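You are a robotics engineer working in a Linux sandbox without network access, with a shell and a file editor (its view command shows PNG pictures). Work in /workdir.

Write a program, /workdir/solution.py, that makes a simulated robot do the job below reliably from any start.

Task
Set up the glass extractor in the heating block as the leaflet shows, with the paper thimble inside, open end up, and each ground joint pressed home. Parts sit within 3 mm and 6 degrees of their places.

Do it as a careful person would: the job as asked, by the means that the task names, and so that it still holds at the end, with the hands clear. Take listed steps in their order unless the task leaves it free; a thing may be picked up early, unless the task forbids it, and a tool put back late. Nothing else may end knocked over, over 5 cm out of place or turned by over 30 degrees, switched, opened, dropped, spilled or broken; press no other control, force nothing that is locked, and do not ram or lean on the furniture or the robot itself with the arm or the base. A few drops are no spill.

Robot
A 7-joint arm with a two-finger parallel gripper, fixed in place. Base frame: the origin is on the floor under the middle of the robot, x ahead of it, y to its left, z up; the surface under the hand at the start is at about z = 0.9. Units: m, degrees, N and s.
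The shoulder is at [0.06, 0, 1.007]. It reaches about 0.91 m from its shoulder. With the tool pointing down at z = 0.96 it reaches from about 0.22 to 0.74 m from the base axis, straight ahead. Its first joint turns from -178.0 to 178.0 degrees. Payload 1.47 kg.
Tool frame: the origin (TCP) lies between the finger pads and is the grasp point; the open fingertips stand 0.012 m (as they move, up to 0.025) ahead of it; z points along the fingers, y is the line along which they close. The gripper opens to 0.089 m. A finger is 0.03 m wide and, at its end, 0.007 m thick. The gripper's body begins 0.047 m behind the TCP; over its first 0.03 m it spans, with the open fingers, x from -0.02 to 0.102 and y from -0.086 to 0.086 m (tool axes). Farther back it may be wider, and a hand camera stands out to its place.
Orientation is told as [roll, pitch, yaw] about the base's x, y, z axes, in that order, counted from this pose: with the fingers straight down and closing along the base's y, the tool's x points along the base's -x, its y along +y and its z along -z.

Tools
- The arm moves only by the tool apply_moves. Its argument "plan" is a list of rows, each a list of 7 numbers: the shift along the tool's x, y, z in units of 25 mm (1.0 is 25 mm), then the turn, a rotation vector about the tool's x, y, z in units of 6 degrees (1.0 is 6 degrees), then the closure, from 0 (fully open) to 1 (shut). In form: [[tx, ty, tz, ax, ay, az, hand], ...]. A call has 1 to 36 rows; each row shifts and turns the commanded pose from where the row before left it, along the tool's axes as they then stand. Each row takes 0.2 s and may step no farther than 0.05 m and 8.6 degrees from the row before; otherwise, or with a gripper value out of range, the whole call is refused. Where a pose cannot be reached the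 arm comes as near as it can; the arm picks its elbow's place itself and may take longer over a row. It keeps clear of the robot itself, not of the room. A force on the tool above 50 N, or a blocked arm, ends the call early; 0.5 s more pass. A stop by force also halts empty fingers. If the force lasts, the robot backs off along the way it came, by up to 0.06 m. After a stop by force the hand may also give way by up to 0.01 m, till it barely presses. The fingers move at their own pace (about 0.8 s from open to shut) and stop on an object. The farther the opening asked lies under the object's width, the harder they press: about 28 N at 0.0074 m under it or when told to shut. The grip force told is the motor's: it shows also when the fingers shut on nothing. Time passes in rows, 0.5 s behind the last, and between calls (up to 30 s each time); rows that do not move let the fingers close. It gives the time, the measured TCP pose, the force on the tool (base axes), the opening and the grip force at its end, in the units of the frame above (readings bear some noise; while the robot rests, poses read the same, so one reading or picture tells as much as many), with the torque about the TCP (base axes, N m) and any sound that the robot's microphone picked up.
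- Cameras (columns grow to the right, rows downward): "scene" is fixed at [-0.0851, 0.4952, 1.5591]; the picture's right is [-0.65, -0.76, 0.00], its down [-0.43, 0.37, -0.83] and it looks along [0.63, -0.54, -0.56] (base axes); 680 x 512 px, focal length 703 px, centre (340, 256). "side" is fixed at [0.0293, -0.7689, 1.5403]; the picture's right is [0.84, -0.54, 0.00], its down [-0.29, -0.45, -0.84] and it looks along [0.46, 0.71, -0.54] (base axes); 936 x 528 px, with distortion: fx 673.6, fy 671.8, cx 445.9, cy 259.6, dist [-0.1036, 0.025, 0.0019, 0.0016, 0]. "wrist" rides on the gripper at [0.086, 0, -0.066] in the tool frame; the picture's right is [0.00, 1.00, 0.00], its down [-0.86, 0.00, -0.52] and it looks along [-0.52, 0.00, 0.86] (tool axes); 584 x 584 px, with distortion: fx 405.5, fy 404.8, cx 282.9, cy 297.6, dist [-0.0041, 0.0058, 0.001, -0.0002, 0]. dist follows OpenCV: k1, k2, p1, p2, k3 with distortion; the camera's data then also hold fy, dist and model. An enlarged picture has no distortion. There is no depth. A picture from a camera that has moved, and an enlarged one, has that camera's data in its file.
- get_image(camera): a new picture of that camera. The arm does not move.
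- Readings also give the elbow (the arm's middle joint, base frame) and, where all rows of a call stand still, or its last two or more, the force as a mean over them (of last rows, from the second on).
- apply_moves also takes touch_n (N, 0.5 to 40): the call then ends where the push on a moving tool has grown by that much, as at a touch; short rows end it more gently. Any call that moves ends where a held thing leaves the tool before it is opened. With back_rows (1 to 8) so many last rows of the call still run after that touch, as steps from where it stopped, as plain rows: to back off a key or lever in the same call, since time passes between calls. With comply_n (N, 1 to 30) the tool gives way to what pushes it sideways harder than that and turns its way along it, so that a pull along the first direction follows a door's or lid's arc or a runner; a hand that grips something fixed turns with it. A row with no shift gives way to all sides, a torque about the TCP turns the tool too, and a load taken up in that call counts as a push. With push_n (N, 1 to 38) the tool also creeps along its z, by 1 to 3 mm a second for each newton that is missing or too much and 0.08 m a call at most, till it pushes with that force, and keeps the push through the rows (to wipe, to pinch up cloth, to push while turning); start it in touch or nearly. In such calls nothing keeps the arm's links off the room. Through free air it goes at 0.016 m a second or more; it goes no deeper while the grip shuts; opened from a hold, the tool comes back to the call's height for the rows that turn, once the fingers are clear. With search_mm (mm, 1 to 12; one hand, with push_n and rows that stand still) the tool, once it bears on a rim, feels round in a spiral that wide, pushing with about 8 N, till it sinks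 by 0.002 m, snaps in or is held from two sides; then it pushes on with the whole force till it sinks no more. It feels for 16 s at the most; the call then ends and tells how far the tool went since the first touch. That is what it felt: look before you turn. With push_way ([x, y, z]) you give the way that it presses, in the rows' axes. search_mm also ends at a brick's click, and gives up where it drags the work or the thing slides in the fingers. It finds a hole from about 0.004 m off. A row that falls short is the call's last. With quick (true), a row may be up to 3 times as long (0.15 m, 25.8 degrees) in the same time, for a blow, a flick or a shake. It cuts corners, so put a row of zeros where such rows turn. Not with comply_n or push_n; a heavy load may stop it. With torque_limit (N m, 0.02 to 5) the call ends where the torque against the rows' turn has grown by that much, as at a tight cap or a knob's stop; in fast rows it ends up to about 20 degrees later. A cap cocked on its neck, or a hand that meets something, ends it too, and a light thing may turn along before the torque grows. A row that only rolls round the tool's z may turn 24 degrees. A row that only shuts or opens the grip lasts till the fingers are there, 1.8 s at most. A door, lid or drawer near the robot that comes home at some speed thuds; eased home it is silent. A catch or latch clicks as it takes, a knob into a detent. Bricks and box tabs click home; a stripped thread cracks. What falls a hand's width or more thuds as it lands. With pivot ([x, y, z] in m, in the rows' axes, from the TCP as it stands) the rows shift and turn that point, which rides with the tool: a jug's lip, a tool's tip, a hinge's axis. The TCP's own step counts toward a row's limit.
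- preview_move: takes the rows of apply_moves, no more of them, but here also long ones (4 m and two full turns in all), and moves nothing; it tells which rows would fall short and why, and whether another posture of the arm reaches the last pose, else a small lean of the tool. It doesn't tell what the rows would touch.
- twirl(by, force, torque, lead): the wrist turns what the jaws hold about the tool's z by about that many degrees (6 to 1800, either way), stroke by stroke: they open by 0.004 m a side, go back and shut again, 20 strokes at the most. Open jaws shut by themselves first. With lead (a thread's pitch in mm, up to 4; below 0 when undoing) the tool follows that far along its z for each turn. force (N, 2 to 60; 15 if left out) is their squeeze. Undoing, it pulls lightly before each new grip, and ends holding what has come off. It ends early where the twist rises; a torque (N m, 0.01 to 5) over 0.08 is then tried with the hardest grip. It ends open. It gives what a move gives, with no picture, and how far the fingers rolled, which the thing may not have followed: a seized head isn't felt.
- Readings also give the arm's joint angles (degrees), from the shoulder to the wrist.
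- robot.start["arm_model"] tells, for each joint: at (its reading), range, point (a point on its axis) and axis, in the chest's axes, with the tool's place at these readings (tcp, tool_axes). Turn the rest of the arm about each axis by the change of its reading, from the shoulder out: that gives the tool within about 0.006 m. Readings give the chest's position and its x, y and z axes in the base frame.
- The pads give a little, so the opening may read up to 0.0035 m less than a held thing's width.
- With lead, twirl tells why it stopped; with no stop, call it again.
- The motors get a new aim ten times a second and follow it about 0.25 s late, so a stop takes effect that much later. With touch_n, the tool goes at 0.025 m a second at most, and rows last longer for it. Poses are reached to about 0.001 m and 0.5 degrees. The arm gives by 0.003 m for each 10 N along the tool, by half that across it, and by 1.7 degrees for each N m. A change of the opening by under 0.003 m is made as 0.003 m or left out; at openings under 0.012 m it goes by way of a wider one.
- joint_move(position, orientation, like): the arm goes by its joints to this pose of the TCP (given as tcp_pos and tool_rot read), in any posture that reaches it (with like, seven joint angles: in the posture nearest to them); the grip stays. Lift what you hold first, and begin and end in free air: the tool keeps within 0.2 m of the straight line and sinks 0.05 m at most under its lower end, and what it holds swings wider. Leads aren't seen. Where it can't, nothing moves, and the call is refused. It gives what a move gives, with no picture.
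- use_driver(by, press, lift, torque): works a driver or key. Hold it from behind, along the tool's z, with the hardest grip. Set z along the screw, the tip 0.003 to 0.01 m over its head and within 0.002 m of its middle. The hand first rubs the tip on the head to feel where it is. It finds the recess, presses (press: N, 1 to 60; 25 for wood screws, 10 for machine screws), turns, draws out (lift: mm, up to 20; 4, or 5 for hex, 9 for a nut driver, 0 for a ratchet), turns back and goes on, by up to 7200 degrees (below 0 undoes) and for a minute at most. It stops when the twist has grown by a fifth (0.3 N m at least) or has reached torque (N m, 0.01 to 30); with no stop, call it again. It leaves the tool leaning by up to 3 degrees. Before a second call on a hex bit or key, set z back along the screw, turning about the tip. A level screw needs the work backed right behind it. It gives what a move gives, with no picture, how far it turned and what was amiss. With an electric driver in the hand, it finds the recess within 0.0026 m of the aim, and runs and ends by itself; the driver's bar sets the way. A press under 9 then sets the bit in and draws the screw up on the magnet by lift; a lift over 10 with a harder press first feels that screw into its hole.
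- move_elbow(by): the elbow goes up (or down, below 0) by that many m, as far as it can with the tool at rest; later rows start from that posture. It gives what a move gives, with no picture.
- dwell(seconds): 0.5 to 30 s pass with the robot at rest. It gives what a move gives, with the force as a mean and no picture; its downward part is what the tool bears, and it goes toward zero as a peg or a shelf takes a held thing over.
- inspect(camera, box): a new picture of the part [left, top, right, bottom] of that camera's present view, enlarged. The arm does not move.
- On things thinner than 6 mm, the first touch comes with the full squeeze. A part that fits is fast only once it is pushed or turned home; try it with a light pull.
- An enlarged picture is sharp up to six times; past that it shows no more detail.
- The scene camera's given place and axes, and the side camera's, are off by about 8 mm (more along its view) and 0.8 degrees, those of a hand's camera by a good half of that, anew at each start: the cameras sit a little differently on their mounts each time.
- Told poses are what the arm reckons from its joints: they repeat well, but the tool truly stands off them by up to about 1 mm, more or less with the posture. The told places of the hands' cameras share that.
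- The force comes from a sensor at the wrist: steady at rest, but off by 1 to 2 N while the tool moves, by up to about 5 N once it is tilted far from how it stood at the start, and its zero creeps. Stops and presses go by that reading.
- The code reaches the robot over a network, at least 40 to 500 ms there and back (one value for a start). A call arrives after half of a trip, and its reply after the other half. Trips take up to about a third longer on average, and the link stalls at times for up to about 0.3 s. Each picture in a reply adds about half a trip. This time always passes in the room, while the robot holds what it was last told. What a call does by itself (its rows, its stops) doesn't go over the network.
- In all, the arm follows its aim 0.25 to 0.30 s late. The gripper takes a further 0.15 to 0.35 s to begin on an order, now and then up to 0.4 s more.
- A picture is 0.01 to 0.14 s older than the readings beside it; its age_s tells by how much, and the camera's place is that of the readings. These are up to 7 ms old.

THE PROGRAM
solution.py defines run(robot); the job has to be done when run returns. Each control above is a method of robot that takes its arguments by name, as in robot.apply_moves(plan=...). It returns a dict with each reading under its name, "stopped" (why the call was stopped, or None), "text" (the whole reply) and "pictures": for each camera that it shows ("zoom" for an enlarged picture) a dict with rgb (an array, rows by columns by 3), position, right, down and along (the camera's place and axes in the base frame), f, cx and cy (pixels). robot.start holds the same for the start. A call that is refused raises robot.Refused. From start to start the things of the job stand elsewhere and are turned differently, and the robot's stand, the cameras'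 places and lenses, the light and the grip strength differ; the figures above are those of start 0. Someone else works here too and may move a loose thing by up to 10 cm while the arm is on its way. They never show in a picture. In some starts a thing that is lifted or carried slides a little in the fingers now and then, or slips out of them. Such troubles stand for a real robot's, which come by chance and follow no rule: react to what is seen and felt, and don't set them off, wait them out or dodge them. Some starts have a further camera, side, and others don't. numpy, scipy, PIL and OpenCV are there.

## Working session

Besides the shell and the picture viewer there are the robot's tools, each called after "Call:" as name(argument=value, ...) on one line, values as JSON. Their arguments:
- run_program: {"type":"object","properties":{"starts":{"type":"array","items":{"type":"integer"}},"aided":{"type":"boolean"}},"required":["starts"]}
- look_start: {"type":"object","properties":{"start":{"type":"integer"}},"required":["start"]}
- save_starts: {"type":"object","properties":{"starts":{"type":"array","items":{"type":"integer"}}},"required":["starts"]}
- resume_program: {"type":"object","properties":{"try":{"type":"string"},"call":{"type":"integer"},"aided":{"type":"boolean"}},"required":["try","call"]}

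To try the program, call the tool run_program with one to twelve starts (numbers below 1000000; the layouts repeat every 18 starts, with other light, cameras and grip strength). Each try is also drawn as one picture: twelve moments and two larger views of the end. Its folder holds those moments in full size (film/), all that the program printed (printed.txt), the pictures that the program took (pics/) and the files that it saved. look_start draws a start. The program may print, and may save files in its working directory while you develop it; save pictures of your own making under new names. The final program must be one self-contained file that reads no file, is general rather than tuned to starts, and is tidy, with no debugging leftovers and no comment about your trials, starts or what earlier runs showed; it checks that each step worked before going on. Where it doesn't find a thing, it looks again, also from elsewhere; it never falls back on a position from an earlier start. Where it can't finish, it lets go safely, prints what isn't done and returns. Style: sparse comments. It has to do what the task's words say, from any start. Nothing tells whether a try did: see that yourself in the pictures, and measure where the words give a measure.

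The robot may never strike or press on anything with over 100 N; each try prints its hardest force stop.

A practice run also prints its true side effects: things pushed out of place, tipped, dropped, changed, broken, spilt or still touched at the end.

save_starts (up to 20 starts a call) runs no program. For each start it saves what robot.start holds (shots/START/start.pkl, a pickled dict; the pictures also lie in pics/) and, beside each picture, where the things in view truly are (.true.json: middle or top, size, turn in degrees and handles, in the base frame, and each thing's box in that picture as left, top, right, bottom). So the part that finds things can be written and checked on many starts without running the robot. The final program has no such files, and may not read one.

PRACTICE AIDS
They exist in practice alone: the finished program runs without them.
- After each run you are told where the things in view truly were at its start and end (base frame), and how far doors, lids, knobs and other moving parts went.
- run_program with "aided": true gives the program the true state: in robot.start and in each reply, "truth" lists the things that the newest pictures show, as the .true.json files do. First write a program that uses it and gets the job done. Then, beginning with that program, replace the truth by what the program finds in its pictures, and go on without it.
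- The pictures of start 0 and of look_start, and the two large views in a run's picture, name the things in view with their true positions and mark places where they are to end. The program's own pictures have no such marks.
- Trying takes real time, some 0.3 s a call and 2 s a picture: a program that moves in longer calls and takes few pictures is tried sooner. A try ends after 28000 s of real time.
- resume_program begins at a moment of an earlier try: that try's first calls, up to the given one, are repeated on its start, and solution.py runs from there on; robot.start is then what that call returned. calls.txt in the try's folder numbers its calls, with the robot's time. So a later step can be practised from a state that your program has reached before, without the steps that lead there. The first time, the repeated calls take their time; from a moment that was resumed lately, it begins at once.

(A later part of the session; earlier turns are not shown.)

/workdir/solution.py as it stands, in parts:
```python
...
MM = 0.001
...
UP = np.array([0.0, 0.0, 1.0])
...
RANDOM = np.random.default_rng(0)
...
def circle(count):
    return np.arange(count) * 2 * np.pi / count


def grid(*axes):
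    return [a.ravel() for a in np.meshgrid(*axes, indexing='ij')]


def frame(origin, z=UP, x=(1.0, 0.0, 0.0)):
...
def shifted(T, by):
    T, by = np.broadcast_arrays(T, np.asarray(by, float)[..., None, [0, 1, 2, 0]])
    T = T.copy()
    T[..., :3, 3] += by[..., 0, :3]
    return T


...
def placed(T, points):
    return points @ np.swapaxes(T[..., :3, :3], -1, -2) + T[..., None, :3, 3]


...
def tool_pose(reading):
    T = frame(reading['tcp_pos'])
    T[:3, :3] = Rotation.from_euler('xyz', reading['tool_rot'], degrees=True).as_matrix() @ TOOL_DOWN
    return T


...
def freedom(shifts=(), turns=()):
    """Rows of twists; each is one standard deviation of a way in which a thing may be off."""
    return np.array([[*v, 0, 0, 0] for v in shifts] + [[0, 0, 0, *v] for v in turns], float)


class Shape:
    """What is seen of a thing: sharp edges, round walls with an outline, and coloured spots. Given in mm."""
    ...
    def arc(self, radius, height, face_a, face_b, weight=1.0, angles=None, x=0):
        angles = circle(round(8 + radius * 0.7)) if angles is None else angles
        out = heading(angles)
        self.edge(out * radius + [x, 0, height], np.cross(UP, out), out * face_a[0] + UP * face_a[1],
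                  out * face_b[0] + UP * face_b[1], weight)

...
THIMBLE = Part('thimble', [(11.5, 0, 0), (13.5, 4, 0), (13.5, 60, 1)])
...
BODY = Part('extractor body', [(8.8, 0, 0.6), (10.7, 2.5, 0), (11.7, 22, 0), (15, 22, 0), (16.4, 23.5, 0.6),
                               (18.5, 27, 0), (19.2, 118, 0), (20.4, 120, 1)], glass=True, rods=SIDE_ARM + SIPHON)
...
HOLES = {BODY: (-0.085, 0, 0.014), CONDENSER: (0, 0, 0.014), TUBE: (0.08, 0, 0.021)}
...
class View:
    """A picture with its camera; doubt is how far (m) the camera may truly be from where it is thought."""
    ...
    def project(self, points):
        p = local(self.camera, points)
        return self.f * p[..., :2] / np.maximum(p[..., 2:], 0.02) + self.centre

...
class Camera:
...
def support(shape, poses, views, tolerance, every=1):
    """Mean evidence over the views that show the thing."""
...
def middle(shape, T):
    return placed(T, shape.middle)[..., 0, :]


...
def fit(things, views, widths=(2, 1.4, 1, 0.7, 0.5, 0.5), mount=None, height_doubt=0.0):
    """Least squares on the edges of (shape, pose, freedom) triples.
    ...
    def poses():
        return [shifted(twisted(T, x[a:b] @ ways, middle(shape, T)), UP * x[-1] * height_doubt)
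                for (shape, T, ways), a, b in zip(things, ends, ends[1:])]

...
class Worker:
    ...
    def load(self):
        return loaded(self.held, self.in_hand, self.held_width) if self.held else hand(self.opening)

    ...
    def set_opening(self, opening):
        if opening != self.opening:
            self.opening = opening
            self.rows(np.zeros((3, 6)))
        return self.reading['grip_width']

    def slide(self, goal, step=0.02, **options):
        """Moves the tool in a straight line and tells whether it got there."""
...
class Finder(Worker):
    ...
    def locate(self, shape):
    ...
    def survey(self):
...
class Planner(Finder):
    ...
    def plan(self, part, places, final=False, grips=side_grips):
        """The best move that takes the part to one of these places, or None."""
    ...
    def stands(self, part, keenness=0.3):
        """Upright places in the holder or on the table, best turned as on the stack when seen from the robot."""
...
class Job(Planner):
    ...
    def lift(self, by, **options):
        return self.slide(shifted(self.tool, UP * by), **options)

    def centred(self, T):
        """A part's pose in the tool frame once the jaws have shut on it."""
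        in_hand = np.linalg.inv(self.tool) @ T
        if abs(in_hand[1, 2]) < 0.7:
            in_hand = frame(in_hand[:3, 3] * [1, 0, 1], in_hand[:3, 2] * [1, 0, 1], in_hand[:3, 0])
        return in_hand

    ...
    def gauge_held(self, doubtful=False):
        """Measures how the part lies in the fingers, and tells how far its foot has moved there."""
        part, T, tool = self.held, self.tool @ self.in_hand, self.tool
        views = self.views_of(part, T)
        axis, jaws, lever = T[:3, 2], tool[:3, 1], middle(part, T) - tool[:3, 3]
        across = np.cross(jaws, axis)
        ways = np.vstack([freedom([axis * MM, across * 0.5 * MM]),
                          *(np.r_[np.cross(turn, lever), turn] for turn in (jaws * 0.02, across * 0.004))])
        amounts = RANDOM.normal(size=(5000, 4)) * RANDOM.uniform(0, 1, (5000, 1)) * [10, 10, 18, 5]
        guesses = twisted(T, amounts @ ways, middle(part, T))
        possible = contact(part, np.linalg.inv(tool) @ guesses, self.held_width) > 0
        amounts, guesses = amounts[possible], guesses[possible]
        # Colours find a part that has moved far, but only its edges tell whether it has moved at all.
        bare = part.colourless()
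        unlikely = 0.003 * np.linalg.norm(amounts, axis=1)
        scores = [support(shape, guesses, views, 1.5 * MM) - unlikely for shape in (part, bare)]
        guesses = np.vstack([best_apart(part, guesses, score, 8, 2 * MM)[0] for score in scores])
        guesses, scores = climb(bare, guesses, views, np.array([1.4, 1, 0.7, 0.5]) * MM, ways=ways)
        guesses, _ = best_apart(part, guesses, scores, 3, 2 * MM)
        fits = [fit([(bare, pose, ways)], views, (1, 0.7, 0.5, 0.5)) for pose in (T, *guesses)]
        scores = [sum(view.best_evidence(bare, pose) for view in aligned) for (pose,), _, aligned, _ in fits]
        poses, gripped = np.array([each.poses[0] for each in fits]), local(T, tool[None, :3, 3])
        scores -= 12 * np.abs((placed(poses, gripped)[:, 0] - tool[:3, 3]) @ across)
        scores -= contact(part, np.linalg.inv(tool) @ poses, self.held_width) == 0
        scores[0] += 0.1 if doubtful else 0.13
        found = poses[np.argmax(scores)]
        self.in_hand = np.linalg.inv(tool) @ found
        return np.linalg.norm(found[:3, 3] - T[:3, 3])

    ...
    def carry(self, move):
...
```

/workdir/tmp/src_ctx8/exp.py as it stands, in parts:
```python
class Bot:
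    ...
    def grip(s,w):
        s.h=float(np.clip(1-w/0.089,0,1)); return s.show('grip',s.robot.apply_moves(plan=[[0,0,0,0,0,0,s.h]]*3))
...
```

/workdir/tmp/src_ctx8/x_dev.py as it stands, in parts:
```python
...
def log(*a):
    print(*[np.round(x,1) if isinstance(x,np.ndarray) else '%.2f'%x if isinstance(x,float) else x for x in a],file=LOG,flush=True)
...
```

View /workdir/tmp/a.png

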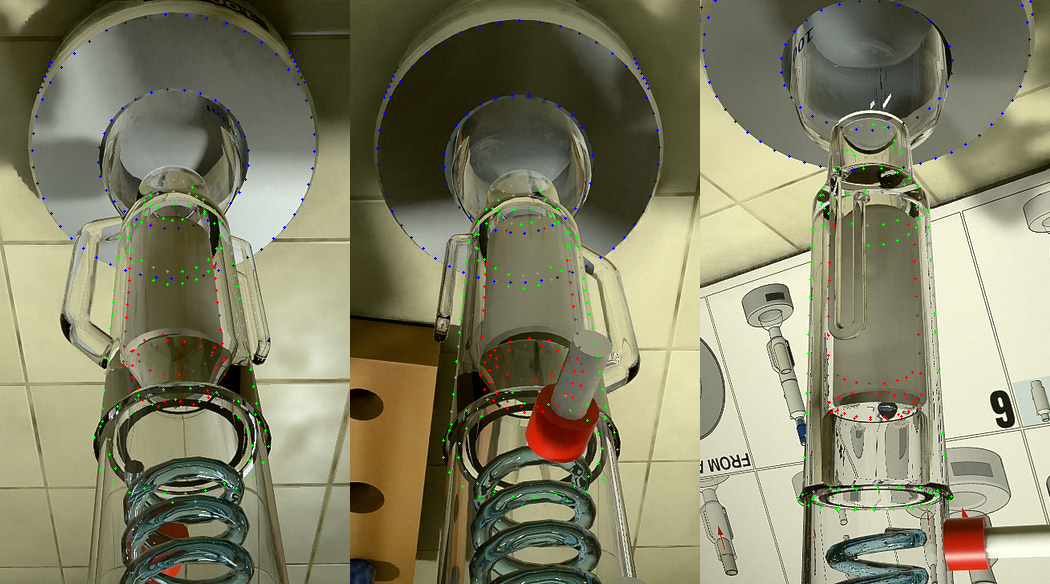

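```bash
cd /workdir; cat > tmp/t62.py <<'EOF'
import sys,glob,json,re,numpy as np,cv2
sys.path.insert(0,'/workdir')
from solution import *
# thimble vs body rim in the straight-down picture of each unaided try
starts={74:(.469,-.039),75:(.372,-.404),76:(.411,-.156),77:(.41,-.041),78:(.496,.103),79:(.504,.037),80:(.508,.128),81:(.586,.078),82:(.545,.027),83:(.471,.011),84:(.538,.045),85:(.471,.168),
86:(.446,.194),87:(.515,.008),88:(.57,.134),89:(.646,.153),90:(.531,-.064),91:(.476,-.061),1000:(.545,.027),2003:(.411,-.04),30007:(.476,-.061),412345:(.475,-.062),777777:(.515,.009),999998:(.509,.129)}
RIM=Shape('rim',120); RIM.arc(20.4,120,(0,1),(1,0),1,angles=circle(40)); RIM.arc(16.8,120,(0,1),(-1,0),0.8,angles=circle(40)); RIM.skin=BODY.skin
TOP=Shape('top',60); TOP.arc(13.5,60,(0,1),(1,0),1,angles=circle(40)); TOP.arc(11.3,60,(0,1),(0,1),1,angles=circle(40)); TOP.skin=THIMBLE.skin
ways=freedom(np.eye(3)[:2]*3*MM); ims=[]
for s,(x,y) in starts.items():
    run=glob.glob(f'/workdir/runs/03[78]_start{s}')[0]; pick=None
    for f in sorted(glob.glob(run+'/pics/*zoom.json')):
        j=json.load(open(f)); p=np.array(j['position']); a=np.array(j['along']); d=np.array([x,y,1.041])-p
        if np.linalg.norm(d-a*(d@a))<0.006 and a[2]<-0.99 and j['f']>780: pick=f,j
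    if not pick: print(s,'none'); continue
    f,j=pick; j['rgb']=cv2.imread(f[:-4]+'png')[...,::-1].copy(); v=View(j,doubt=0.0)
    P={}
    for sh,z in ((RIM,.977),(TOP,1.011)):
        g=shifted(frame(np.array([x,y,z])),np.c_[(*grid(*[np.arange(-7,7.1,.25)*MM]*2,[0]),)])
        sc=support(sh,g,[v],0.3*MM); P[sh]=fit([(sh,g[sc.argmax()],ways)],[v],(0.5,0.4,0.3)).poses[0]
    d=1000*(P[TOP]-P[RIM])[:2,3]; print(s,d.round(1),round(float(np.linalg.norm(d)),1),end=' | ')
    if s in (1000,83,76):
        im=cv2.resize(v.rgb,None,fx=1.6,fy=1.6)
        for sh,c in ((TOP,(255,0,0)),(RIM,(0,255,0))):
            for u in v.project(placed(P[sh],sh.edges[:,:3])): cv2.circle(im,tuple(int(round((k+.5)*1.6-.5)) for k in u),1,c,-1)
        c=((v.project(middle(RIM,P[RIM])))*1.6).astype(int); ims.append(im[c[1]-200:c[1]+200,c[0]-200:c[0]+200])
cv2.imwrite('/workdir/tmp/a.png',np.hstack(ims)[...,::-1])
EOF
python3 tmp/t62.py
```

```text
74 [-1.4 -1.5] 2.0 | 75 [1.2 1.2] 1.7 | 76 [-0.3 -0.7] 0.8 | 77 [ 2.9 -3.1] 4.2 | 78 [-0.5 -0.5] 0.7 | 79 [-0.2  0.4] 0.5 | 80 [-0.5 -0.5] 0.7 | 81 [ 0.2 -1.6] 1.6 | 82 [ 0.2 -1.1] 1.1 | 83 [ 1.3 -1.8] 2.2 | 84 [2.  2.1] 2.9 | 85 [-0.8  0.5] 0.9 | 86 [ 0.6 -2.3] 2.4 | 87 [-4.7  3.2] 5.6 | 88 [ 1.1 -1. ] 1.4 | 89 [-0.7 -0.6] 1.0 | 90 [ 0.8 -1.9] 2.0 | 91 [0.1 0. ] 0.1 | 1000 [3.6 3.3] 4.9 | 2003 [-0.6 -1.6] 1.7 | 30007 [-0.2  0.7] 0.7 | 412345 [-5.7 -0.8] 5.8 | 777777 [-0.1  0. ] 0.1 | 999998 [-0.2  0.9] 0.9 | 
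```

View /workdir/tmp/a.png

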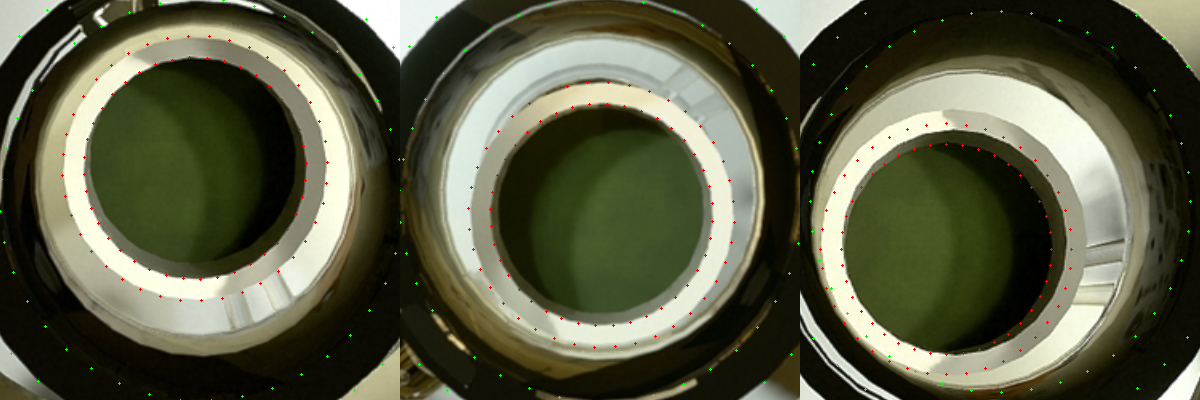

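```bash
cd /workdir; cat src/x_dev.py | head -60; python3 - <<'EOF'
import pickle
st,L,N=pickle.load(open('/workdir/runs/036_start62/log.pkl','rb'))
print(len(L),type(L[0]),[type(x) for x in L[200]])
print(L[200][:3]); print(L[200][3].get('paper thimble'))
EOF
```

```text
import pickle, traceback
NAMES={'heating block':BLOCK,'extraction flask':FLASK,'paper thimble':THIMBLE,'extractor body':BODY,'coil condenser':CONDENSER,'drying tube':TUBE,'glassware holder':HOLDER,'leaflet':LEAFLET}
LOG=open('log.txt','w')
def log(*a):
    print(*[np.round(x,1) if isinstance(x,np.ndarray) else '%.2f'%x if isinstance(x,float) else x for x in a],file=LOG,flush=True)
class Spy:
    def __init__(s,r): s.r=r; s.start=r.start; s.Refused=r.Refused; s.truth={}; s.pics=[]; s.notes=[]; s.n=0
    def __getattr__(s,n):
        def f(**k):
            s.n+=1
            try: out=getattr(s.r,n)(**k)
            except s.Refused as e: log('   REFUSED',n,str(e)[:150],s.w.reading['joint angles'],np.round(k.get('like',0)),s.w.reading['tcp_pos'],np.round(k.get('position',0),3).tolist()); raise
            for t in out.get('truth',[]) or []: s.truth[t['name']]=t
            ex=[l[:130] for l in out['text'].split('\n') if l.split(':')[0] not in ('time_s','tcp_pos','tool_rot','ft_force','torque','grip_width','grip_force','joint angles','elbow','chest position','chest axes','mean force') and not l.startswith('joints allow')]
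            if n=='apply_moves':
                opts={a:b for a,b in k.items() if a in('touch_n','push_n')}
                still=not np.any(np.array(k['plan'])[:,:6])
                if [e for e in ex if 'as much as' not in e] or (ex and k.get('touch_n',0)>5) or k.get('push_n',0)>5 or (still and not opts and out['grip_force']>2): log('   #%d'%s.n,*['%s=%s'%o for o in opts.items()],'z',out['tcp_pos'][2].__format__('.4f'),'F',out['ft_force'],'M',out['torque'],'w','%.4f'%out['grip_width'],out['grip_force'],*['TOUCH' if 'as much as' in e else e for e in ex])
            if n=='joint_move':
                d=np.abs(np.array(out['joint angles'])-k['like']).max()
                if d>25 or out['stopped'] or 'heard' in out['text']: log('   #%d jm like off'%s.n,round(d),np.round(k['like']),out['joint angles'],out['stopped'],*ex)
            if n=='inspect':
                p=dict(out['pictures']['zoom']); p['rgb']=cv2.imencode('.jpg',p['rgb'],[1,95])[1]
                s.pics.append((k['camera'],s.w.reading,p,dict(s.truth)))
            return out
        return f
def note(w,tag,shape,T,*more):
    spy=w.robot; t=next((spy.truth[k] for k,v in NAMES.items() if v is shape and k in spy.truth),None); txt=''
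    if t and tag not in('move','lower','trouble'):
        c=placed(T,np.array([{BODY:[0.004,0,0.06],CONDENSER:[0,0.0125,0.0595],LEAFLET:[0,0,0.133]}.get(shape,shape.middle[0])]))[0]
        txt='e%s'%np.round((c-t['centre'])*1000,1)
        if shape in(BODY,CONDENSER,BLOCK,HOLDER): txt+=' dyaw %.1f'%np.degrees(wrap(azimuth(T[:3,0])-np.radians(t['yaw'])))
        txt+=' tilt %.1f/%.0f'%(np.degrees(np.arccos(np.clip(T[2,2],-1,1))),t['tilt'])
    if tag=='move':
        m=more[0]; more=['a%d%s s%d w%.0f c%.1f%s'%(round(np.degrees(np.arccos(-m.grip[2,2]))),'^' if m.grip[2,0]>0 else 'v',m.grip[2,3]*1000,m.width*1000,m.cost,'' if m.opening-m.width>0.01 else ' tight'),'to',str(T[:3,3].round(3))]
    spy.notes.append((tag,shape.name,T,len(spy.pics),w.wrist.error,w.wrist.table_colour,{s.name:p for s,p in w.bench.poses.items()},w.in_hand))
    log('%d t%.0f p%d'%(len(spy.notes)-1,w.reading['time_s'],len(spy.pics)),tag,shape.name.split()[-1],txt,*more)
Worker.note=note
_picture=Camera.picture
def picture(c,at,half,hidden):
    v=_picture(c,at,half,hidden); c.robot.pics[-1]+=((c.error,c.table_colour,hidden,v.doubt),); return v
Camera.picture=picture
_run=run; _init=Job.__init__
def init(w,spy): _init(w,spy); spy.w=w
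Job.__init__=init
def run(robot):
    spy=Spy(robot)
    try: _run(spy)
    except Exception as e: log(traceback.format_exc()[-900:]); print('EXC',repr(e))
    finally: import resource; log('peak MB %d cpu %d'%(resource.getrusage(0).ru_maxrss/1024,time.process_time())); pickle.dump((robot.start,spy.pics,spy.notes),open('log.pkl','wb'))Traceback (most recent call last):
  File "<stdin>", line 3, in <module>
IndexError: list index out of range
```

```bash
cd /workdir; cat > tmp/t63.py <<'EOF'
import pickle,glob,sys,numpy as np
sys.path.insert(0,'/workdir')
from solution import tool_pose
A=[]
for f in [f for f in sorted(glob.glob('/workdir/runs/*/log.pkl')) if f.split('/')[3][:3]>=sys.argv[1]]:
    try: st,L,N=pickle.load(open(f,'rb'))
    except Exception: continue
    held=[i for i,l in enumerate(L) if 'paper thimble' in l[3] and l[3]['paper thimble']['centre'][2]>1.12 and l[1]['grip_width']<0.03]
    if not held: continue
    i=held[-1]; t=L[i][3]; c=lambda t,n:np.array(t[n]['centre'][:2])*1000
    after=[l[3] for l in L[i:] if abs(l[3]['paper thimble']['centre'][2]-1.041)<0.002]
    if not after: continue
    def axis(t):
        b=np.radians(t['extractor body']['yaw']); return (c(t,'extraction flask')+c(t,'extractor body')-4*np.array([np.cos(b),np.sin(b)]))/2
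    T=tool_pose(L[i][1]); R=T[:2,:3]
    y=R[:,1]/np.linalg.norm(R[:,1]); x=np.array([y[1],-y[0]]); x*=np.sign(x@(R[:,0]+R[:,2]*0+1e-9)); B=np.array([x,y])
    aim=B@(c(t,'paper thimble')-axis(t)); land=B@(c(after[0],'paper thimble')-axis(after[0])); end=B@(c(after[-1],'paper thimble')-axis(after[-1]))
    A.append([*aim,*land,*end])
    print(f.split('/')[3].ljust(12),'lean %3.0f'%np.degrees(np.arccos(-T[2,2])),'z %.3f tilt %.0f'%(t['paper thimble']['centre'][2],t['paper thimble']['tilt']),'aim',aim.round(1),'land',land.round(1),'end',end.round(1))
A=np.array(A); print('mean',A.mean(0).round(2),'sd',A.std(0).round(2)); print(np.corrcoef(A.T).round(2))
EOF
python3 tmp/t63.py 030
```

```text
030_start21  lean   0 z 1.150 tilt 1 aim [ 0.1 -0.1] land [-0.9  0. ] end [-0.4 -0. ]
030_start7   lean   0 z 1.150 tilt 0 aim [ 0.3 -0.4] land [0.3 0.6] end [0.3 1.1]
031_start12  lean   0 z 1.150 tilt 1 aim [ 0.6 -0.5] land [ 0.6 -0.5] end [ 0.3 -0.1]
031_start19  lean   0 z 1.151 tilt 1 aim [0.2 0.7] land [-2.3 -0.7] end [-2.3 -0.7]
031_start2   lean   0 z 1.150 tilt 0 aim [-0.1  0.3] land [-0.6  0.1] end [-0.7  0.6]
031_start4   lean   0 z 1.150 tilt 1 aim [ 0.7 -0.8] land [1.5 1.3] end [1.4 1.1]
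032_start13  lean   0 z 1.150 tilt 0 aim [-0.2 -0.3] land [-0.2 -0.3] end [-0.5 -0.7]
032_start16  lean  60 z 1.151 tilt 1 aim [ 2.1 -1. ] land [-1.   1.7] end [-1.   1.7]
032_start2   lean   0 z 1.151 tilt 1 aim [0.3 0.5] land [-1.6  1.7] end [-1.7  1.2]
032_start5   lean   0 z 1.150 tilt 1 aim [-0.  -1.3] land [1.1 0.7] end [0.6 1.2]
033_start44  lean   0 z 1.150 tilt 0 aim [-0.  -0.1] land [-0.   0.9] end [-0.   0.9]
033_start45  lean  15 z 1.151 tilt 0 aim [0.2 0.9] land [-0.4 -1. ] end [-1.5 -1.2]
033_start46  lean   0 z 1.150 tilt 1 aim [-0.4 -0.4] land [-0.4 -0.4] end [-0.4 -0.4]
033_start47  lean   0 z 1.150 tilt 2 aim [ 0.9 -1.1] land [-0.9  1.3] end [-0.9  1.3]
033_start48  lean   0 z 1.150 tilt 0 aim [ 0.4 -0.9] land [-0.2 -0.1] end [-0.2 -0.1]
033_start49  lean   0 z 1.150 tilt 1 aim [ 0.5 -0.3] land [-0.5 -0. ] end [-0.4  0.5]
033_start50  lean   0 z 1.150 tilt 0 aim [1.2 0.8] land [-0.9 -0.1] end [ 0.2 -0.1]
033_start51  lean   0 z 1.152 tilt 1 aim [-0.  -0.2] land [-0.  -0.2] end [-0.  -0.2]
034_start52  lean   0 z 1.149 tilt 1 aim [-2.3  0.8] land [-1.5  0.3] end [-1.9  0.6]
034_start53  lean  60 z 1.151 tilt 1 aim [ 1.  -0.3] land [-1.   0.7] end [-1.4  0.4]
034_start54  lean   0 z 1.150 tilt 0 aim [-0.9 -0.4] land [0. 0.] end [0.5 0.2]
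034_start55  lean   0 z 1.150 tilt 0 aim [-1.1  0.5] land [-0.7 -0.4] end [-0.2 -0.1]
034_start56  lean   0 z 1.150 tilt 0 aim [ 0.4 -0.3] land [-0.2 -2.3] end [ 0.1 -1.3]
034_start57  lean   4 z 1.152 tilt 4 aim [3.6 0.7] land [1.3 1.7] end [0.3 1.9]
034_start58  lean   1 z 1.150 tilt 0 aim [ 1.3 -0.2] land [ 1.8 -1.1] end [ 0.9 -1.6]
034_start59  lean   0 z 1.149 tilt 0 aim [ 2.  -0.1] land [-0.6 -1.5] end [-1.1 -1.7]
034_start60  lean   0 z 1.151 tilt 1 aim [0.1 2.2] land [ 0.2 -1.4] end [ 0.2 -1.3]
034_start61  lean   0 z 1.150 tilt 0 aim [-0.8 -0.2] land [-0.8 -0.2] end [-0.8 -0.2]
036_start62  lean   0 z 1.151 tilt 0 aim [ 0.4 -0.4] land [-0.1  1. ] end [-0.1  1. ]
036_start63  lean  15 z 1.150 tilt 1 aim [-1.   0.3] land [-0.7  1.2] end [-0.2  1.1]
036_start64  lean   0 z 1.151 tilt 1 aim [-0.6  0.8] land [-0.3 -1.4] end [-0.7 -1.7]
036_start65  lean   0 z 1.150 tilt 1 aim [-0.7 -0.8] land [-0.7  0.6] end [-0.3  0.3]
036_start66  lean   0 z 1.151 tilt 1 aim [-0.   0.3] land [0.1 1.3] end [0.1 1.2]
036_start67  lean   0 z 1.151 tilt 1 aim [0.5 0.3] land [-0.1  1.6] end [-0.1  1.6]
036_start68  lean   0 z 1.152 tilt 0 aim [-0.2 -0.1] land [ 0.7 -0.5] end [ 0.7 -0.5]
036_start69  lean   0 z 1.150 tilt 0 aim [-1.8  0.3] land [-0.3  1.6] end [-0.3  1.6]
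036_start70  lean   0 z 1.149 tilt 0 aim [-0.8 -0.7] land [-0.8  0.7] end [-0.8  0.7]
036_start71  lean  60 z 1.151 tilt 0 aim [-0.   0.2] land [-1.4  0.1] end [-1.4  0.1]
036_start72  lean   1 z 1.149 tilt 1 aim [-0.8 -0.6] land [-0.2 -1.4] end [ 0.2 -1.1]
036_start73  lean   1 z 1.150 tilt 1 aim [-0.2 -1.6] land [-1.7  1. ] end [-1.7  1. ]
mean [ 0.12 -0.08 -0.33  0.16 -0.39  0.2 ] sd [1.03 0.71 0.84 1.01 0.79 1.  ]
[[ 1.   -0.07  0.3   0.09  0.13  0.07]
 [-0.07  1.   -0.07 -0.25 -0.13 -0.29]
 [ 0.3  -0.07  1.   -0.05  0.88 -0.02]
 [ 0.09 -0.25 -0.05  1.   -0.04  0.96]
 [ 0.13 -0.13  0.88 -0.04  1.    0.02]
 [ 0.07 -0.29 -0.02  0.96  0.02  1.  ]]
```

```bash
cd /workdir; cp solution.py tmp/final_v1.py; cat build.sh dev.sh; cat > src/x_release.py <<'EOF'
import pickle
def run(robot):
    job = Job(robot); job.survey()
    HOLES[THIMBLE] = (0, 0, 0.014); out = []
    def truth():
        r = robot.inspect(camera='wrist', box=[150, 200, 440, 490])
        t = next((t for t in r['truth'] if t['name'] == 'paper thimble'), None)
        return (np.array(t['centre']), t['tilt']) if t else (np.zeros(3), 99)
    def stand():
        job.locate(THIMBLE); job.origin = job.bench.poses[THIMBLE]
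        move = job.plan(THIMBLE, job.stands(THIMBLE)); job.carry(move); return move
    try:
        move = stand(); home = move.goal @ move.grip; c0 = middle(THIMBLE, move.goal)
        print('lean', np.degrees(np.arccos(-home[2, 2])).round(), 'grip', move.grip[2, 3].round(3))
        B = np.array([np.cross(home[:3, 1], UP), home[:3, 1]])
        for k in range(72):
            scheme = k % 4
            p0, tilt = truth()
            if tilt > 5 or abs(p0[2] - c0[2]) > 0.004:
                move = stand(); home = move.goal @ move.grip; B = np.array([np.cross(home[:3, 1], UP), home[:3, 1]]); p0, tilt = truth()
            job.slide(shifted(home, (p0 - c0) * [1, 1, 0]))
            w = job.set_opening(0.023); f = job.reading['grip_force']
            job.slide(shifted(home, UP * 0.045))
            p1, t1 = truth()
            if job.reading['grip_force'] > 3:
                if scheme == 1: job.set_opening(0.028)
                if scheme == 2: job.set_opening(0.031)
                if scheme == 3: job.set_opening(0.026)
            job.set_opening(0.043)
            p2, t2 = truth()
            out.append((scheme, w, f, *(B @ (p1 - c0)), p1[2] - c0[2], t1, *(B @ (p2 - c0)), p2[2] - c0[2], t2))
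    except Exception as e:
        print('EXC', repr(e))
    pickle.dump(out, open('drops.pkl', 'wb'))
EOF
cp tmp/final_v1.py solution.py; cat src/x_release.py >> solution.py; python3 -c "import solution"
```

```text
cd /workdir/src; for f in "$@"; do cat $f.py; echo; done | cat -s | python3 -c "
import sys,re
s=sys.stdin.read()
s=re.sub(r'\n+(class |def )',r'\n\n\n\1',s)
s=re.sub(r'(\n    [^\n]*)\n\n([A-Z_]+(, [A-Z_]+)* = )',r'\1\n\n\n\2',s)
print(s.rstrip())" > ../solution.py
cd /workdir; bash build.sh a_geo b_parts c_vision d_arm e_robot f_find g_plan h_job x_dev
```

Call:
run_program(starts=[0,1,5], aided=true)

```text
start 0: the program ran to its end; ended at 251 s after 127 calls; force stops 0; side effects: sox thimble is still touched; picture: runs/039_start0/film.png
truly, at the start (base frame, m): heating block middle [0.53, -0.064, 0.923], turned -91.0 degrees; extraction flask middle [0.454, 0.128, 0.942], turned 47.0 degrees; paper thimble middle [0.341, 0.145, 0.93], turned -100.0 degrees; extractor body middle [0.625, -0.334, 0.918], turned 114.0 degrees; coil condenser middle [0.404, -0.078, 0.915], turned 15.0 degrees; drying tube middle [0.521, -0.375, 0.948], turned -101.0 degrees; glassware holder middle [0.536, -0.297, 0.918], turned -101.0 degrees; leaflet middle [0.733, 0.06, 1.033], turned -90.0 degrees
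truly, at the end (base frame, m): heating block middle [0.53, -0.064, 0.923], turned -91.0 degrees; extraction flask middle [0.454, 0.128, 0.942], turned 47.0 degrees; paper thimble middle [0.537, -0.297, 0.99], turned -165.0 degrees; extractor body middle [0.625, -0.334, 0.918], turned 114.0 degrees; coil condenser middle [0.404, -0.078, 0.915], turned 15.0 degrees; drying tube middle [0.521, -0.375, 0.948], turned -101.0 degrees; glassware holder middle [0.536, -0.297, 0.918], turned -101.0 degrees; leaflet middle [0.733, 0.06, 1.033], turned -90.0 degrees
truly, parts that move: jet pump knob turns from 0 (shut) to 180 (open) degrees: 0 at the start, 0 to 0 on the way, 0 at the end
EXC Trouble('the thimble does not go into its place')

start 1: the program ran to its end; ended at 154 s after 85 calls; force stops 0; side effects: sox thimble is still touched; picture: runs/039_start1/film.png
truly, at the start (base frame, m): heating block middle [0.476, -0.062, 0.923], turned 96.0 degrees; extraction flask middle [0.554, 0.327, 0.942], turned -40.0 degrees; paper thimble middle [0.54, 0.185, 0.93], turned 21.0 degrees; extractor body middle [0.628, 0.094, 0.918], turned -32.0 degrees; coil condenser middle [0.522, 0.051, 0.915], turned -48.0 degrees; drying tube middle [0.617, -0.258, 0.948], turned -85.0 degrees
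truly, at the end (base frame, m): heating block middle [0.476, -0.062, 0.923], turned 96.0 degrees; extraction flask middle [0.554, 0.327, 0.942], turned -40.0 degrees; paper thimble middle [0.609, -0.178, 0.989], turned -12.0 degrees; extractor body middle [0.628, 0.094, 0.918], turned -32.0 degrees; coil condenser middle [0.522, 0.051, 0.915], turned -48.0 degrees; drying tube middle [0.617, -0.258, 0.948], turned -85.0 degrees; glassware holder middle [0.609, -0.178, 0.918], turned -85.0 degrees; leaflet middle [0.831, 0.079, 1.033], turned -90.0 degrees; filter flask middle [0.842, -0.551, 1.02], turned 90.0 degrees; spring clamp middle [0.864, -0.511, 1.173], turned 90.0 degrees
truly, parts that move: jet pump knob turns from 0 (shut) to 180 (open) degrees: 0 at the start, 0 to 0 on the way, 0 at the end
EXC Trouble('the thimble does not go into its place')

start 5: the program ran to its end; ended at 166 s after 92 calls; force stops 0; side effects: sox thimble is still touched; picture: runs/039_start5/film.png
truly, at the start (base frame, m): heating block middle [0.411, -0.041, 0.923], turned 151.0 degrees; extraction flask middle [0.548, -0.099, 0.942], turned -138.0 degrees; paper thimble middle [0.457, 0.121, 0.93], turned 85.0 degrees; extractor body middle [0.38, -0.384, 0.918], turned 156.0 degrees; coil condenser middle [0.364, -0.235, 0.915], turned 118.0 degrees; drying tube middle [0.527, -0.408, 0.948], turned -100.0 degrees
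truly, at the end (base frame, m): heating block middle [0.411, -0.041, 0.923], turned 151.0 degrees; extraction flask middle [0.548, -0.099, 0.942], turned -138.0 degrees; paper thimble middle [0.541, -0.33, 0.99], turned 39.0 degrees; extractor body middle [0.38, -0.384, 0.918], turned 156.0 degrees; coil condenser middle [0.364, -0.235, 0.915], turned 118.0 degrees; drying tube middle [0.527, -0.408, 0.948], turned -100.0 degrees; glassware holder middle [0.541, -0.329, 0.918], turned -100.0 degrees; leaflet middle [0.75, -0.187, 1.033], turned -86.0 degrees
EXC Trouble('the thimble does not go into its place')
```

```bash
cd /workdir; python3 - <<'EOF'
s=open('src/x_release.py').read()
s=s.replace("(0, 0, 0.014)","(0, 0, 0.003)")
s=s.replace("job.carry(move); return move","job.carry(move)\n        p, _ = truth(); print('floor', p[2] - 0.93, end=' ')\n        return move._replace(goal=shifted(move.goal, UP * (p[2] - middle(THIMBLE, move.goal)[2])))")
open('src/x_release.py','w').write(s)
EOF
cp tmp/final_v1.py solution.py; cat src/x_release.py >> solution.py; python3 -c "import solution"
```

```text
(no output)
```

Call:
run_program(starts=[1,5,7], aided=true)

```text
start 1: the program ran to its end; ended at 786 s after 646 calls; force stops 0; side effects: none; picture: runs/040_start1/film.png
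truly, at the start (base frame, m): heating block middle [0.476, -0.062, 0.923], turned 96.0 degrees; extraction flask middle [0.554, 0.327, 0.942], turned -40.0 degrees; paper thimble middle [0.54, 0.185, 0.93], turned 21.0 degrees; extractor body middle [0.628, 0.094, 0.918], turned -32.0 degrees; coil condenser middle [0.522, 0.051, 0.915], turned -48.0 degrees; drying tube middle [0.617, -0.258, 0.948], turned -85.0 degrees
truly, at the end (base frame, m): heating block middle [0.476, -0.062, 0.923], turned 96.0 degrees; extraction flask middle [0.554, 0.327, 0.942], turned -40.0 degrees; paper thimble middle [0.61, -0.181, 0.934], turned -52.0 degrees; extractor body middle [0.628, 0.094, 0.918], turned -32.0 degrees; coil condenser middle [0.522, 0.051, 0.915], turned -48.0 degrees; drying tube middle [0.617, -0.258, 0.948], turned -85.0 degrees; glassware holder middle [0.609, -0.178, 0.918], turned -85.0 degrees; leaflet middle [0.831, 0.079, 1.033], turned -90.0 degrees; filter flask middle [0.842, -0.551, 1.02], turned 90.0 degrees
truly, parts that move: jet pump knob turns from 0 (shut) to 180 (open) degrees: 0 at the start, 0 to 0 on the way, 0 at the end
floor 0.0040000000000000036 lean 0.0 grip 0.073

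start 5: the program ran to its end; ended at 763 s after 652 calls; force stops 0; side effects: none; picture: runs/040_start5/film.png
truly, at the start (base frame, m): heating block middle [0.411, -0.041, 0.923], turned 151.0 degrees; extraction flask middle [0.548, -0.099, 0.942], turned -138.0 degrees; paper thimble middle [0.457, 0.121, 0.93], turned 85.0 degrees; extractor body middle [0.38, -0.384, 0.918], turned 156.0 degrees; coil condenser middle [0.364, -0.235, 0.915], turned 118.0 degrees; drying tube middle [0.527, -0.408, 0.948], turned -100.0 degrees
truly, at the end (base frame, m): heating block middle [0.411, -0.041, 0.923], turned 151.0 degrees; extraction flask middle [0.548, -0.099, 0.942], turned -138.0 degrees; paper thimble middle [0.542, -0.33, 0.934], turned 51.0 degrees; extractor body middle [0.38, -0.384, 0.918], turned 156.0 degrees; coil condenser middle [0.364, -0.235, 0.915], turned 118.0 degrees; drying tube middle [0.527, -0.408, 0.948], turned -100.0 degrees; glassware holder middle [0.541, -0.329, 0.918], turned -100.0 degrees; leaflet middle [0.75, -0.187, 1.033], turned -86.0 degrees
floor 0.0040000000000000036 lean 0.0 grip 0.073

start 7: the program ran to its end; ended at 1020 s after 682 calls; force stops 0; side effects: none; picture: runs/040_start7/film.png
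truly, at the start (base frame, m): heating block middle [0.503, 0.036, 0.923], turned 116.0 degrees; extraction flask middle [0.536, 0.162, 0.942], turned -3.0 degrees; paper thimble middle [0.606, 0.219, 0.93], turned 70.0 degrees; extractor body middle [0.46, -0.125, 0.918], turned 150.0 degrees; coil condenser middle [0.454, -0.206, 0.929], turned -86.0 degrees; drying tube middle [0.576, -0.292, 0.948], turned -93.0 degrees; glassware holder middle [0.58, -0.213, 0.918], turned -93.0 degrees
truly, at the end (base frame, m): heating block middle [0.503, 0.036, 0.923], turned 116.0 degrees; extraction flask middle [0.536, 0.162, 0.942], turned -3.0 degrees; paper thimble middle [0.58, -0.212, 0.934], turned 5.0 degrees; extractor body middle [0.46, -0.125, 0.918], turned 150.0 degrees; coil condenser middle [0.454, -0.206, 0.929], turned -86.0 degrees; drying tube middle [0.576, -0.292, 0.948], turned -93.0 degrees; glassware holder middle [0.58, -0.213, 0.918], turned -93.0 degrees; leaflet middle [0.783, -0.017, 1.033], turned -99.0 degrees
truly, parts that move: jet pump knob turns from 0 (shut) to 180 (open) degrees: 0 at the start, 0 to 0 on the way, 0 at the end
floor 0.0040000000000000036 lean 0.0 grip 0.073
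```

```bash
cd /workdir; cp tmp/final_v1.py solution.py; cat > tmp/t64.py <<'EOF'
import pickle,glob,sys,numpy as np
for f in sorted(glob.glob(f'/workdir/runs/{sys.argv[1]}*/drops.pkl')):
    A=np.array(pickle.load(open(f,'rb')))
    if not len(A): continue
    print(f.split('/')[3],len(A),'w %.4f f %.1f'%(A[:,1].mean(),A[:,2].mean()))
    for s in np.unique(A[:,0]):
        a=A[(A[:,0]==s)&(A[:,2]>3)&(A[:,5]>0.03)]; ok=a[:,10]<6; d=1000*(a[ok,7:9]-a[ok,3:5])
        print('  scheme',int(s),'n',len(a),'toppled',(~ok).sum(),'tilt %.1f'%a[:,6].mean(),'shift mean',d.mean(0).round(2),'rms',np.sqrt((d**2).mean(0)).round(2),'max %.1f'%np.linalg.norm(d,axis=1).max())
EOF
python3 tmp/t64.py 040
```

```text
040_start1 72 w 0.0256 f 17.8
  scheme 0 n 18 toppled 0 tilt 0.8 shift mean [0.23 0.57] rms [0.56 1.12] max 2.2
  scheme 1 n 18 toppled 0 tilt 0.8 shift mean [0.23 0.57] rms [0.53 0.97] max 2.2
  scheme 2 n 18 toppled 0 tilt 1.1 shift mean [0.04 1.17] rms [0.43 1.3 ] max 2.2
  scheme 3 n 18 toppled 0 tilt 0.9 shift mean [0.16 0.79] rms [0.5  1.09] max 3.2
040_start5 72 w 0.0256 f 17.8
  scheme 0 n 18 toppled 0 tilt 0.6 shift mean [-0.21 -0.1 ] rms [0.47 0.67] max 1.4
  scheme 1 n 18 toppled 0 tilt 0.2 shift mean [ 0.19 -0.13] rms [0.73 0.72] max 3.2
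  scheme 2 n 18 toppled 0 tilt 0.4 shift mean [0.06 0.16] rms [0.27 0.73] max 2.0
  scheme 3 n 18 toppled 0 tilt 0.4 shift mean [-0.01  0.12] rms [0.3  0.72] max 2.2
040_start7 72 w 0.0256 f 17.8
  scheme 0 n 18 toppled 0 tilt 0.3 shift mean [-0.07  0.04] rms [0.44 0.38] max 1.4
  scheme 1 n 18 toppled 0 tilt 0.3 shift mean [0.05 0.01] rms [0.49 0.38] max 1.4
  scheme 2 n 18 toppled 0 tilt 0.5 shift mean [-0.03 -0.12] rms [0.45 0.55] max 1.4
  scheme 3 n 18 toppled 0 tilt 0.5 shift mean [0.05 0.01] rms [0.41 0.47] max 1.0
```

```bash
cd /workdir; python3 - <<'EOF'
import pickle,glob,numpy as np
A=np.vstack([np.array(pickle.load(open(f,'rb'))) for f in sorted(glob.glob('/workdir/runs/040*/drops.pkl'))])
d=1000*(A[:,7:9]-A[:,3:5])
for t in np.unique(A[:,6]): m=A[:,6]==t; print('tilt',t,'n',m.sum(),'rms',np.sqrt((d[m]**2).mean(0)).round(2))
EOF
cat > tmp/t65.py <<'EOF'
import pickle,glob,sys,numpy as np
sys.path.insert(0,'/workdir')
from solution import tool_pose
A=[]
for f in [f for f in sorted(glob.glob('/workdir/runs/*/log.pkl')) if f.split('/')[3][:3]>='026']:
    try: st,L,N=pickle.load(open(f,'rb'))
    except Exception: continue
    held=[i for i,l in enumerate(L) if 'paper thimble' in l[3] and l[3]['paper thimble']['centre'][2]>1.12 and l[1]['grip_width']<0.03]
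    if not held: continue
    i=held[-1]; t=L[i][3]; c=lambda t,n:np.array(t[n]['centre'][:2])*1000
    after=[l[3] for l in L[i:] if abs(l[3]['paper thimble']['centre'][2]-1.041)<0.002]
    if not after: continue
    T=tool_pose(L[i][1]); y=T[:2,1]/np.linalg.norm(T[:2,1]); B=np.array([[y[1],-y[0]],y])
    shift=B@(c(after[0],'paper thimble')-c(t,'paper thimble'))
    A.append([np.degrees(T[2,0]) if T[2,2]<-0.99 else 0,np.degrees(T[2,1]),t['paper thimble']['tilt'],*shift])
A=np.array(A); print(len(A),'told tilt sd',A[:,:2].std(0).round(2)); print(np.corrcoef(A.T).round(2)); print(list(t['paper thimble'].keys()))
print(np.c_[A[:,:3].round(1)][-20:].tolist())
EOF
python3 tmp/t65.py
```

```text
tilt 0.0 n 101 rms [0.46 0.48]
tilt 1.0 n 108 rms [0.51 0.91]
tilt 2.0 n 7 rms [0.32 2.04]
55 told tilt sd [0.55 0.23]
[[1.   0.64 0.43 0.22 0.11]
 [0.64 1.   0.41 0.3  0.04]
 [0.43 0.41 1.   0.08 0.24]
 [0.22 0.3  0.08 1.   0.06]
 [0.11 0.04 0.24 0.06 1.  ]]
['name', 'centre', 'size', 'yaw', 'tilt', 'foot_top_z']
[[0.1, 0.1, 0.0], [0.1, 0.0, 0.0], [-0.0, 0.1, 0.0], [3.8, 1.3, 4.0], [0.3, -0.5, 0.0], [-0.0, 0.3, 0.0], [-0.2, 0.2, 1.0], [-0.3, 0.2, 0.0], [0.0, 0.0, 0.0], [0.0, 0.0, 1.0], [-0.0, -0.1, 1.0], [-0.2, -0.1, 1.0], [0.1, -0.1, 1.0], [0.1, 0.0, 1.0], [-0.2, -0.1, 0.0], [0.1, 0.1, 0.0], [-0.1, -0.1, 0.0], [0.0, -0.0, 0.0], [0.6, -0.2, 1.0], [-0.6, -0.2, 1.0]]
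```

```bash
cd /workdir; grep -n "across \* 0.004" src/*.py; cat > src/x_release.py <<'EOF'
import pickle
ROCK = 0.004
def run(robot):
    global ROCK
    job = Job(robot); job.survey()
    HOLES[THIMBLE] = (0, 0, 0.004); out = []
    def truth():
        r = robot.inspect(camera='wrist', box=[150, 200, 440, 490])
        t = next((t for t in r['truth'] if t['name'] == 'paper thimble'), None)
        return (np.array(t['centre']), t['tilt']) if t else (np.zeros(3), 99)
    def stand():
        job.locate(THIMBLE); job.origin = job.bench.poses[THIMBLE]
        move = job.plan(THIMBLE, job.stands(THIMBLE)); job.carry(move); return move
    try:
        move = stand(); home = move.goal @ move.grip; c0 = middle(THIMBLE, move.goal)
        B = np.array([np.cross(home[:3, 1], UP), home[:3, 1]])
        for k in range(60):
            scheme = k % 3; ROCK = (0.004, 0.02, 0.004)[scheme]
            p0, tilt = truth()
            if tilt > 5 or abs(p0[2] - c0[2]) > 0.004:
                move = stand(); home = move.goal @ move.grip; B = np.array([np.cross(home[:3, 1], UP), home[:3, 1]]); p0, tilt = truth()
            off = RANDOM.normal() * 0.0006
            T = shifted(move.goal, (p0 - c0) * [1, 1, 0] + B[1] * off)
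            job.slide(T @ move.grip)
            w = job.set_opening(0.023); f = job.reading['grip_force']
            job.held, job.in_hand, job.held_width = THIMBLE, job.centred(T), w
            job.bench.poses.pop(THIMBLE, None)
            if scheme == 2:
                job.lift(0.003); job.lift(-0.002); job.held = None
                job.set_opening(0.030); w = job.set_opening(0.023); job.held = THIMBLE
            goal = shifted(move.goal, UP * 0.045)
            try:
                job.slide(shifted(goal, UP * 0.03) @ np.linalg.inv(job.in_hand))
                t0 = truth()[1]
                job.gauge_held()
                job.slide(goal @ np.linalg.inv(job.in_hand))
            except Trouble as e:
                job.held = None; job.set_opening(0.043); continue
            p1, t1 = truth(); job.held = None
            job.set_opening(0.043)
            p2, t2 = truth()
            out.append((scheme, t0, f, *(B @ (p1 - c0)), p1[2] - c0[2], t1, *(B @ (p2 - c0)), p2[2] - c0[2], t2, np.degrees(job.in_hand[1, 2])))
            job.slide(shifted(home, UP * 0.045))
    except Exception as e:
        print('EXC', repr(e))
    pickle.dump(out, open('drops.pkl', 'wb'))
EOF
sed 's/across \* 0.004))/across * ROCK))/' tmp/final_v1.py > solution.py; cat src/x_release.py >> solution.py; grep -c "across \* ROCK" solution.py; python3 -c "import solution"
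cat > tmp/t64.py <<'EOF'
import pickle,glob,sys,numpy as np
for f in sorted(glob.glob(f'/workdir/runs/{sys.argv[1]}*/drops.pkl')):
    A=np.array(pickle.load(open(f,'rb')))
    if not len(A): continue
    print(f.split('/')[3],len(A))
    for s in np.unique(A[:,0]):
        a=A[(A[:,0]==s)&(A[:,2]>3)&(A[:,5]>0.03)]; ok=a[:,10]<6; d=1000*(a[ok,7:9]-a[ok,3:5]); e=1000*a[ok,7:9]
        print('  scheme',int(s),'n',len(a),'top',(~ok).sum(),'tilt %.2f -> %.2f'%(a[:,1].mean(),a[:,6].mean()),'seen %.2f'%np.abs(a[:,11]).mean(),'shift rms',np.sqrt((d**2).mean(0)).round(2),'land mean',e.mean(0).round(1),'sd',e.std(0).round(2))
EOF
```

```text
src/h_job.py:71:                          *(np.r_[np.cross(turn, lever), turn] for turn in (jaws * 0.02, across * 0.004))])
1
```

Call:
run_program(starts=[1,5,8,11], aided=true)

```text
start 1: the program ran to its end; ended at 985 s after 946 calls; force stops 0; side effects: none; picture: runs/041_start1/film.png
truly, at the start (base frame, m): heating block middle [0.476, -0.062, 0.923], turned 96.0 degrees; extraction flask middle [0.554, 0.327, 0.942], turned -40.0 degrees; paper thimble middle [0.54, 0.185, 0.93], turned 21.0 degrees; extractor body middle [0.628, 0.094, 0.918], turned -32.0 degrees; coil condenser middle [0.522, 0.051, 0.915], turned -48.0 degrees; drying tube middle [0.617, -0.258, 0.948], turned -85.0 degrees
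truly, at the end (base frame, m): heating block middle [0.476, -0.062, 0.923], turned 96.0 degrees; extraction flask middle [0.554, 0.327, 0.942], turned -40.0 degrees; paper thimble middle [0.609, -0.18, 0.934], turned 11.0 degrees; extractor body middle [0.628, 0.094, 0.918], turned -32.0 degrees; coil condenser middle [0.522, 0.051, 0.915], turned -48.0 degrees; drying tube middle [0.617, -0.26, 0.948], turned -85.0 degrees; glassware holder middle [0.609, -0.18, 0.918], turned -85.0 degrees; leaflet middle [0.831, 0.079, 1.033], turned -90.0 degrees; filter flask middle [0.842, -0.551, 1.02], turned 90.0 degrees
truly, parts that move: jet pump knob turns from 0 (shut) to 180 (open) degrees: 0 at the start, 0 to 0 on the way, 0 at the end

start 5: the program ran to its end; ended at 939 s after 953 calls; force stops 0; side effects: none; picture: runs/041_start5/film.png
truly, at the start (base frame, m): heating block middle [0.411, -0.041, 0.923], turned 151.0 degrees; extraction flask middle [0.548, -0.099, 0.942], turned -138.0 degrees; paper thimble middle [0.457, 0.121, 0.93], turned 85.0 degrees; extractor body middle [0.38, -0.384, 0.918], turned 156.0 degrees; coil condenser middle [0.364, -0.235, 0.915], turned 118.0 degrees; drying tube middle [0.527, -0.408, 0.948], turned -100.0 degrees
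truly, at the end (base frame, m): heating block middle [0.411, -0.041, 0.923], turned 151.0 degrees; extraction flask middle [0.548, -0.099, 0.942], turned -138.0 degrees; paper thimble middle [0.541, -0.33, 0.934], turned 39.0 degrees; extractor body middle [0.38, -0.384, 0.918], turned 156.0 degrees; coil condenser middle [0.364, -0.235, 0.915], turned 118.0 degrees; drying tube middle [0.527, -0.408, 0.948], turned -100.0 degrees; glassware holder middle [0.541, -0.329, 0.918], turned -100.0 degrees; leaflet middle [0.75, -0.187, 1.033], turned -86.0 degrees

start 8: the program ran to its end; ended at 423 s after 269 calls; force stops 0; side effects: none; picture: runs/041_start8/film.png
truly, at the start (base frame, m): heating block middle [0.509, 0.129, 0.923], turned 94.0 degrees; extraction flask middle [0.462, 0.275, 0.942], turned 127.0 degrees; paper thimble middle [0.54, 0.317, 0.93], turned -2.0 degrees; extractor body middle [0.447, -0.086, 0.918], turned -13.0 degrees; coil condenser middle [0.634, -0.177, 0.915], turned -172.0 degrees; drying tube middle [0.566, -0.226, 0.948], turned -85.0 degrees; glassware holder middle [0.559, -0.146, 0.918], turned -85.0 degrees
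truly, at the end (base frame, m): heating block middle [0.509, 0.129, 0.923], turned 94.0 degrees; extraction flask middle [0.539, 0.232, 0.942], turned 128.0 degrees; paper thimble middle [0.571, -0.146, 0.949], turned -79.0 degrees; extractor body middle [0.447, -0.086, 0.918], turned -13.0 degrees; coil condenser middle [0.634, -0.177, 0.915], turned -172.0 degrees; drying tube middle [0.566, -0.226, 0.948], turned -85.0 degrees; leaflet middle [0.77, 0.202, 1.033], turned -86.0 degrees; glassware holder middle [0.559, -0.146, 0.918], turned -85.0 degrees
truly, parts that move: jet pump knob turns from 0 (shut) to 180 (open) degrees: 0 at the start, 0 to 0 on the way, 0 at the end
EXC Trouble('the thimble is nowhere to be seen')

start 11: the program ran to its end; ended at 1024 s after 951 calls; force stops 0; side effects: none; picture: runs/041_start11/film.png
truly, at the start (base frame, m): heating block middle [0.47, 0.01, 0.923], turned -107.0 degrees; extraction flask middle [0.597, 0.24, 0.942], turned 119.0 degrees; paper thimble middle [0.582, -0.051, 0.93], turned -88.0 degrees; extractor body middle [0.481, 0.213, 0.918], turned 118.0 degrees; coil condenser middle [0.617, 0.029, 0.915], turned -61.0 degrees; drying tube middle [0.542, -0.31, 0.948], turned -97.0 degrees; glassware holder middle [0.552, -0.231, 0.918], turned -97.0 degrees
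truly, at the end (base frame, m): heating block middle [0.47, 0.01, 0.923], turned -107.0 degrees; extraction flask middle [0.597, 0.24, 0.942], turned 119.0 degrees; paper thimble middle [0.551, -0.231, 0.934], turned -127.0 degrees; extractor body middle [0.481, 0.213, 0.918], turned 118.0 degrees; coil condenser middle [0.617, 0.029, 0.915], turned -61.0 degrees; drying tube middle [0.542, -0.31, 0.948], turned -97.0 degrees; glassware holder middle [0.552, -0.23, 0.918], turned -97.0 degrees; leaflet middle [0.832, -0.015, 1.033], turned -99.0 degrees
```

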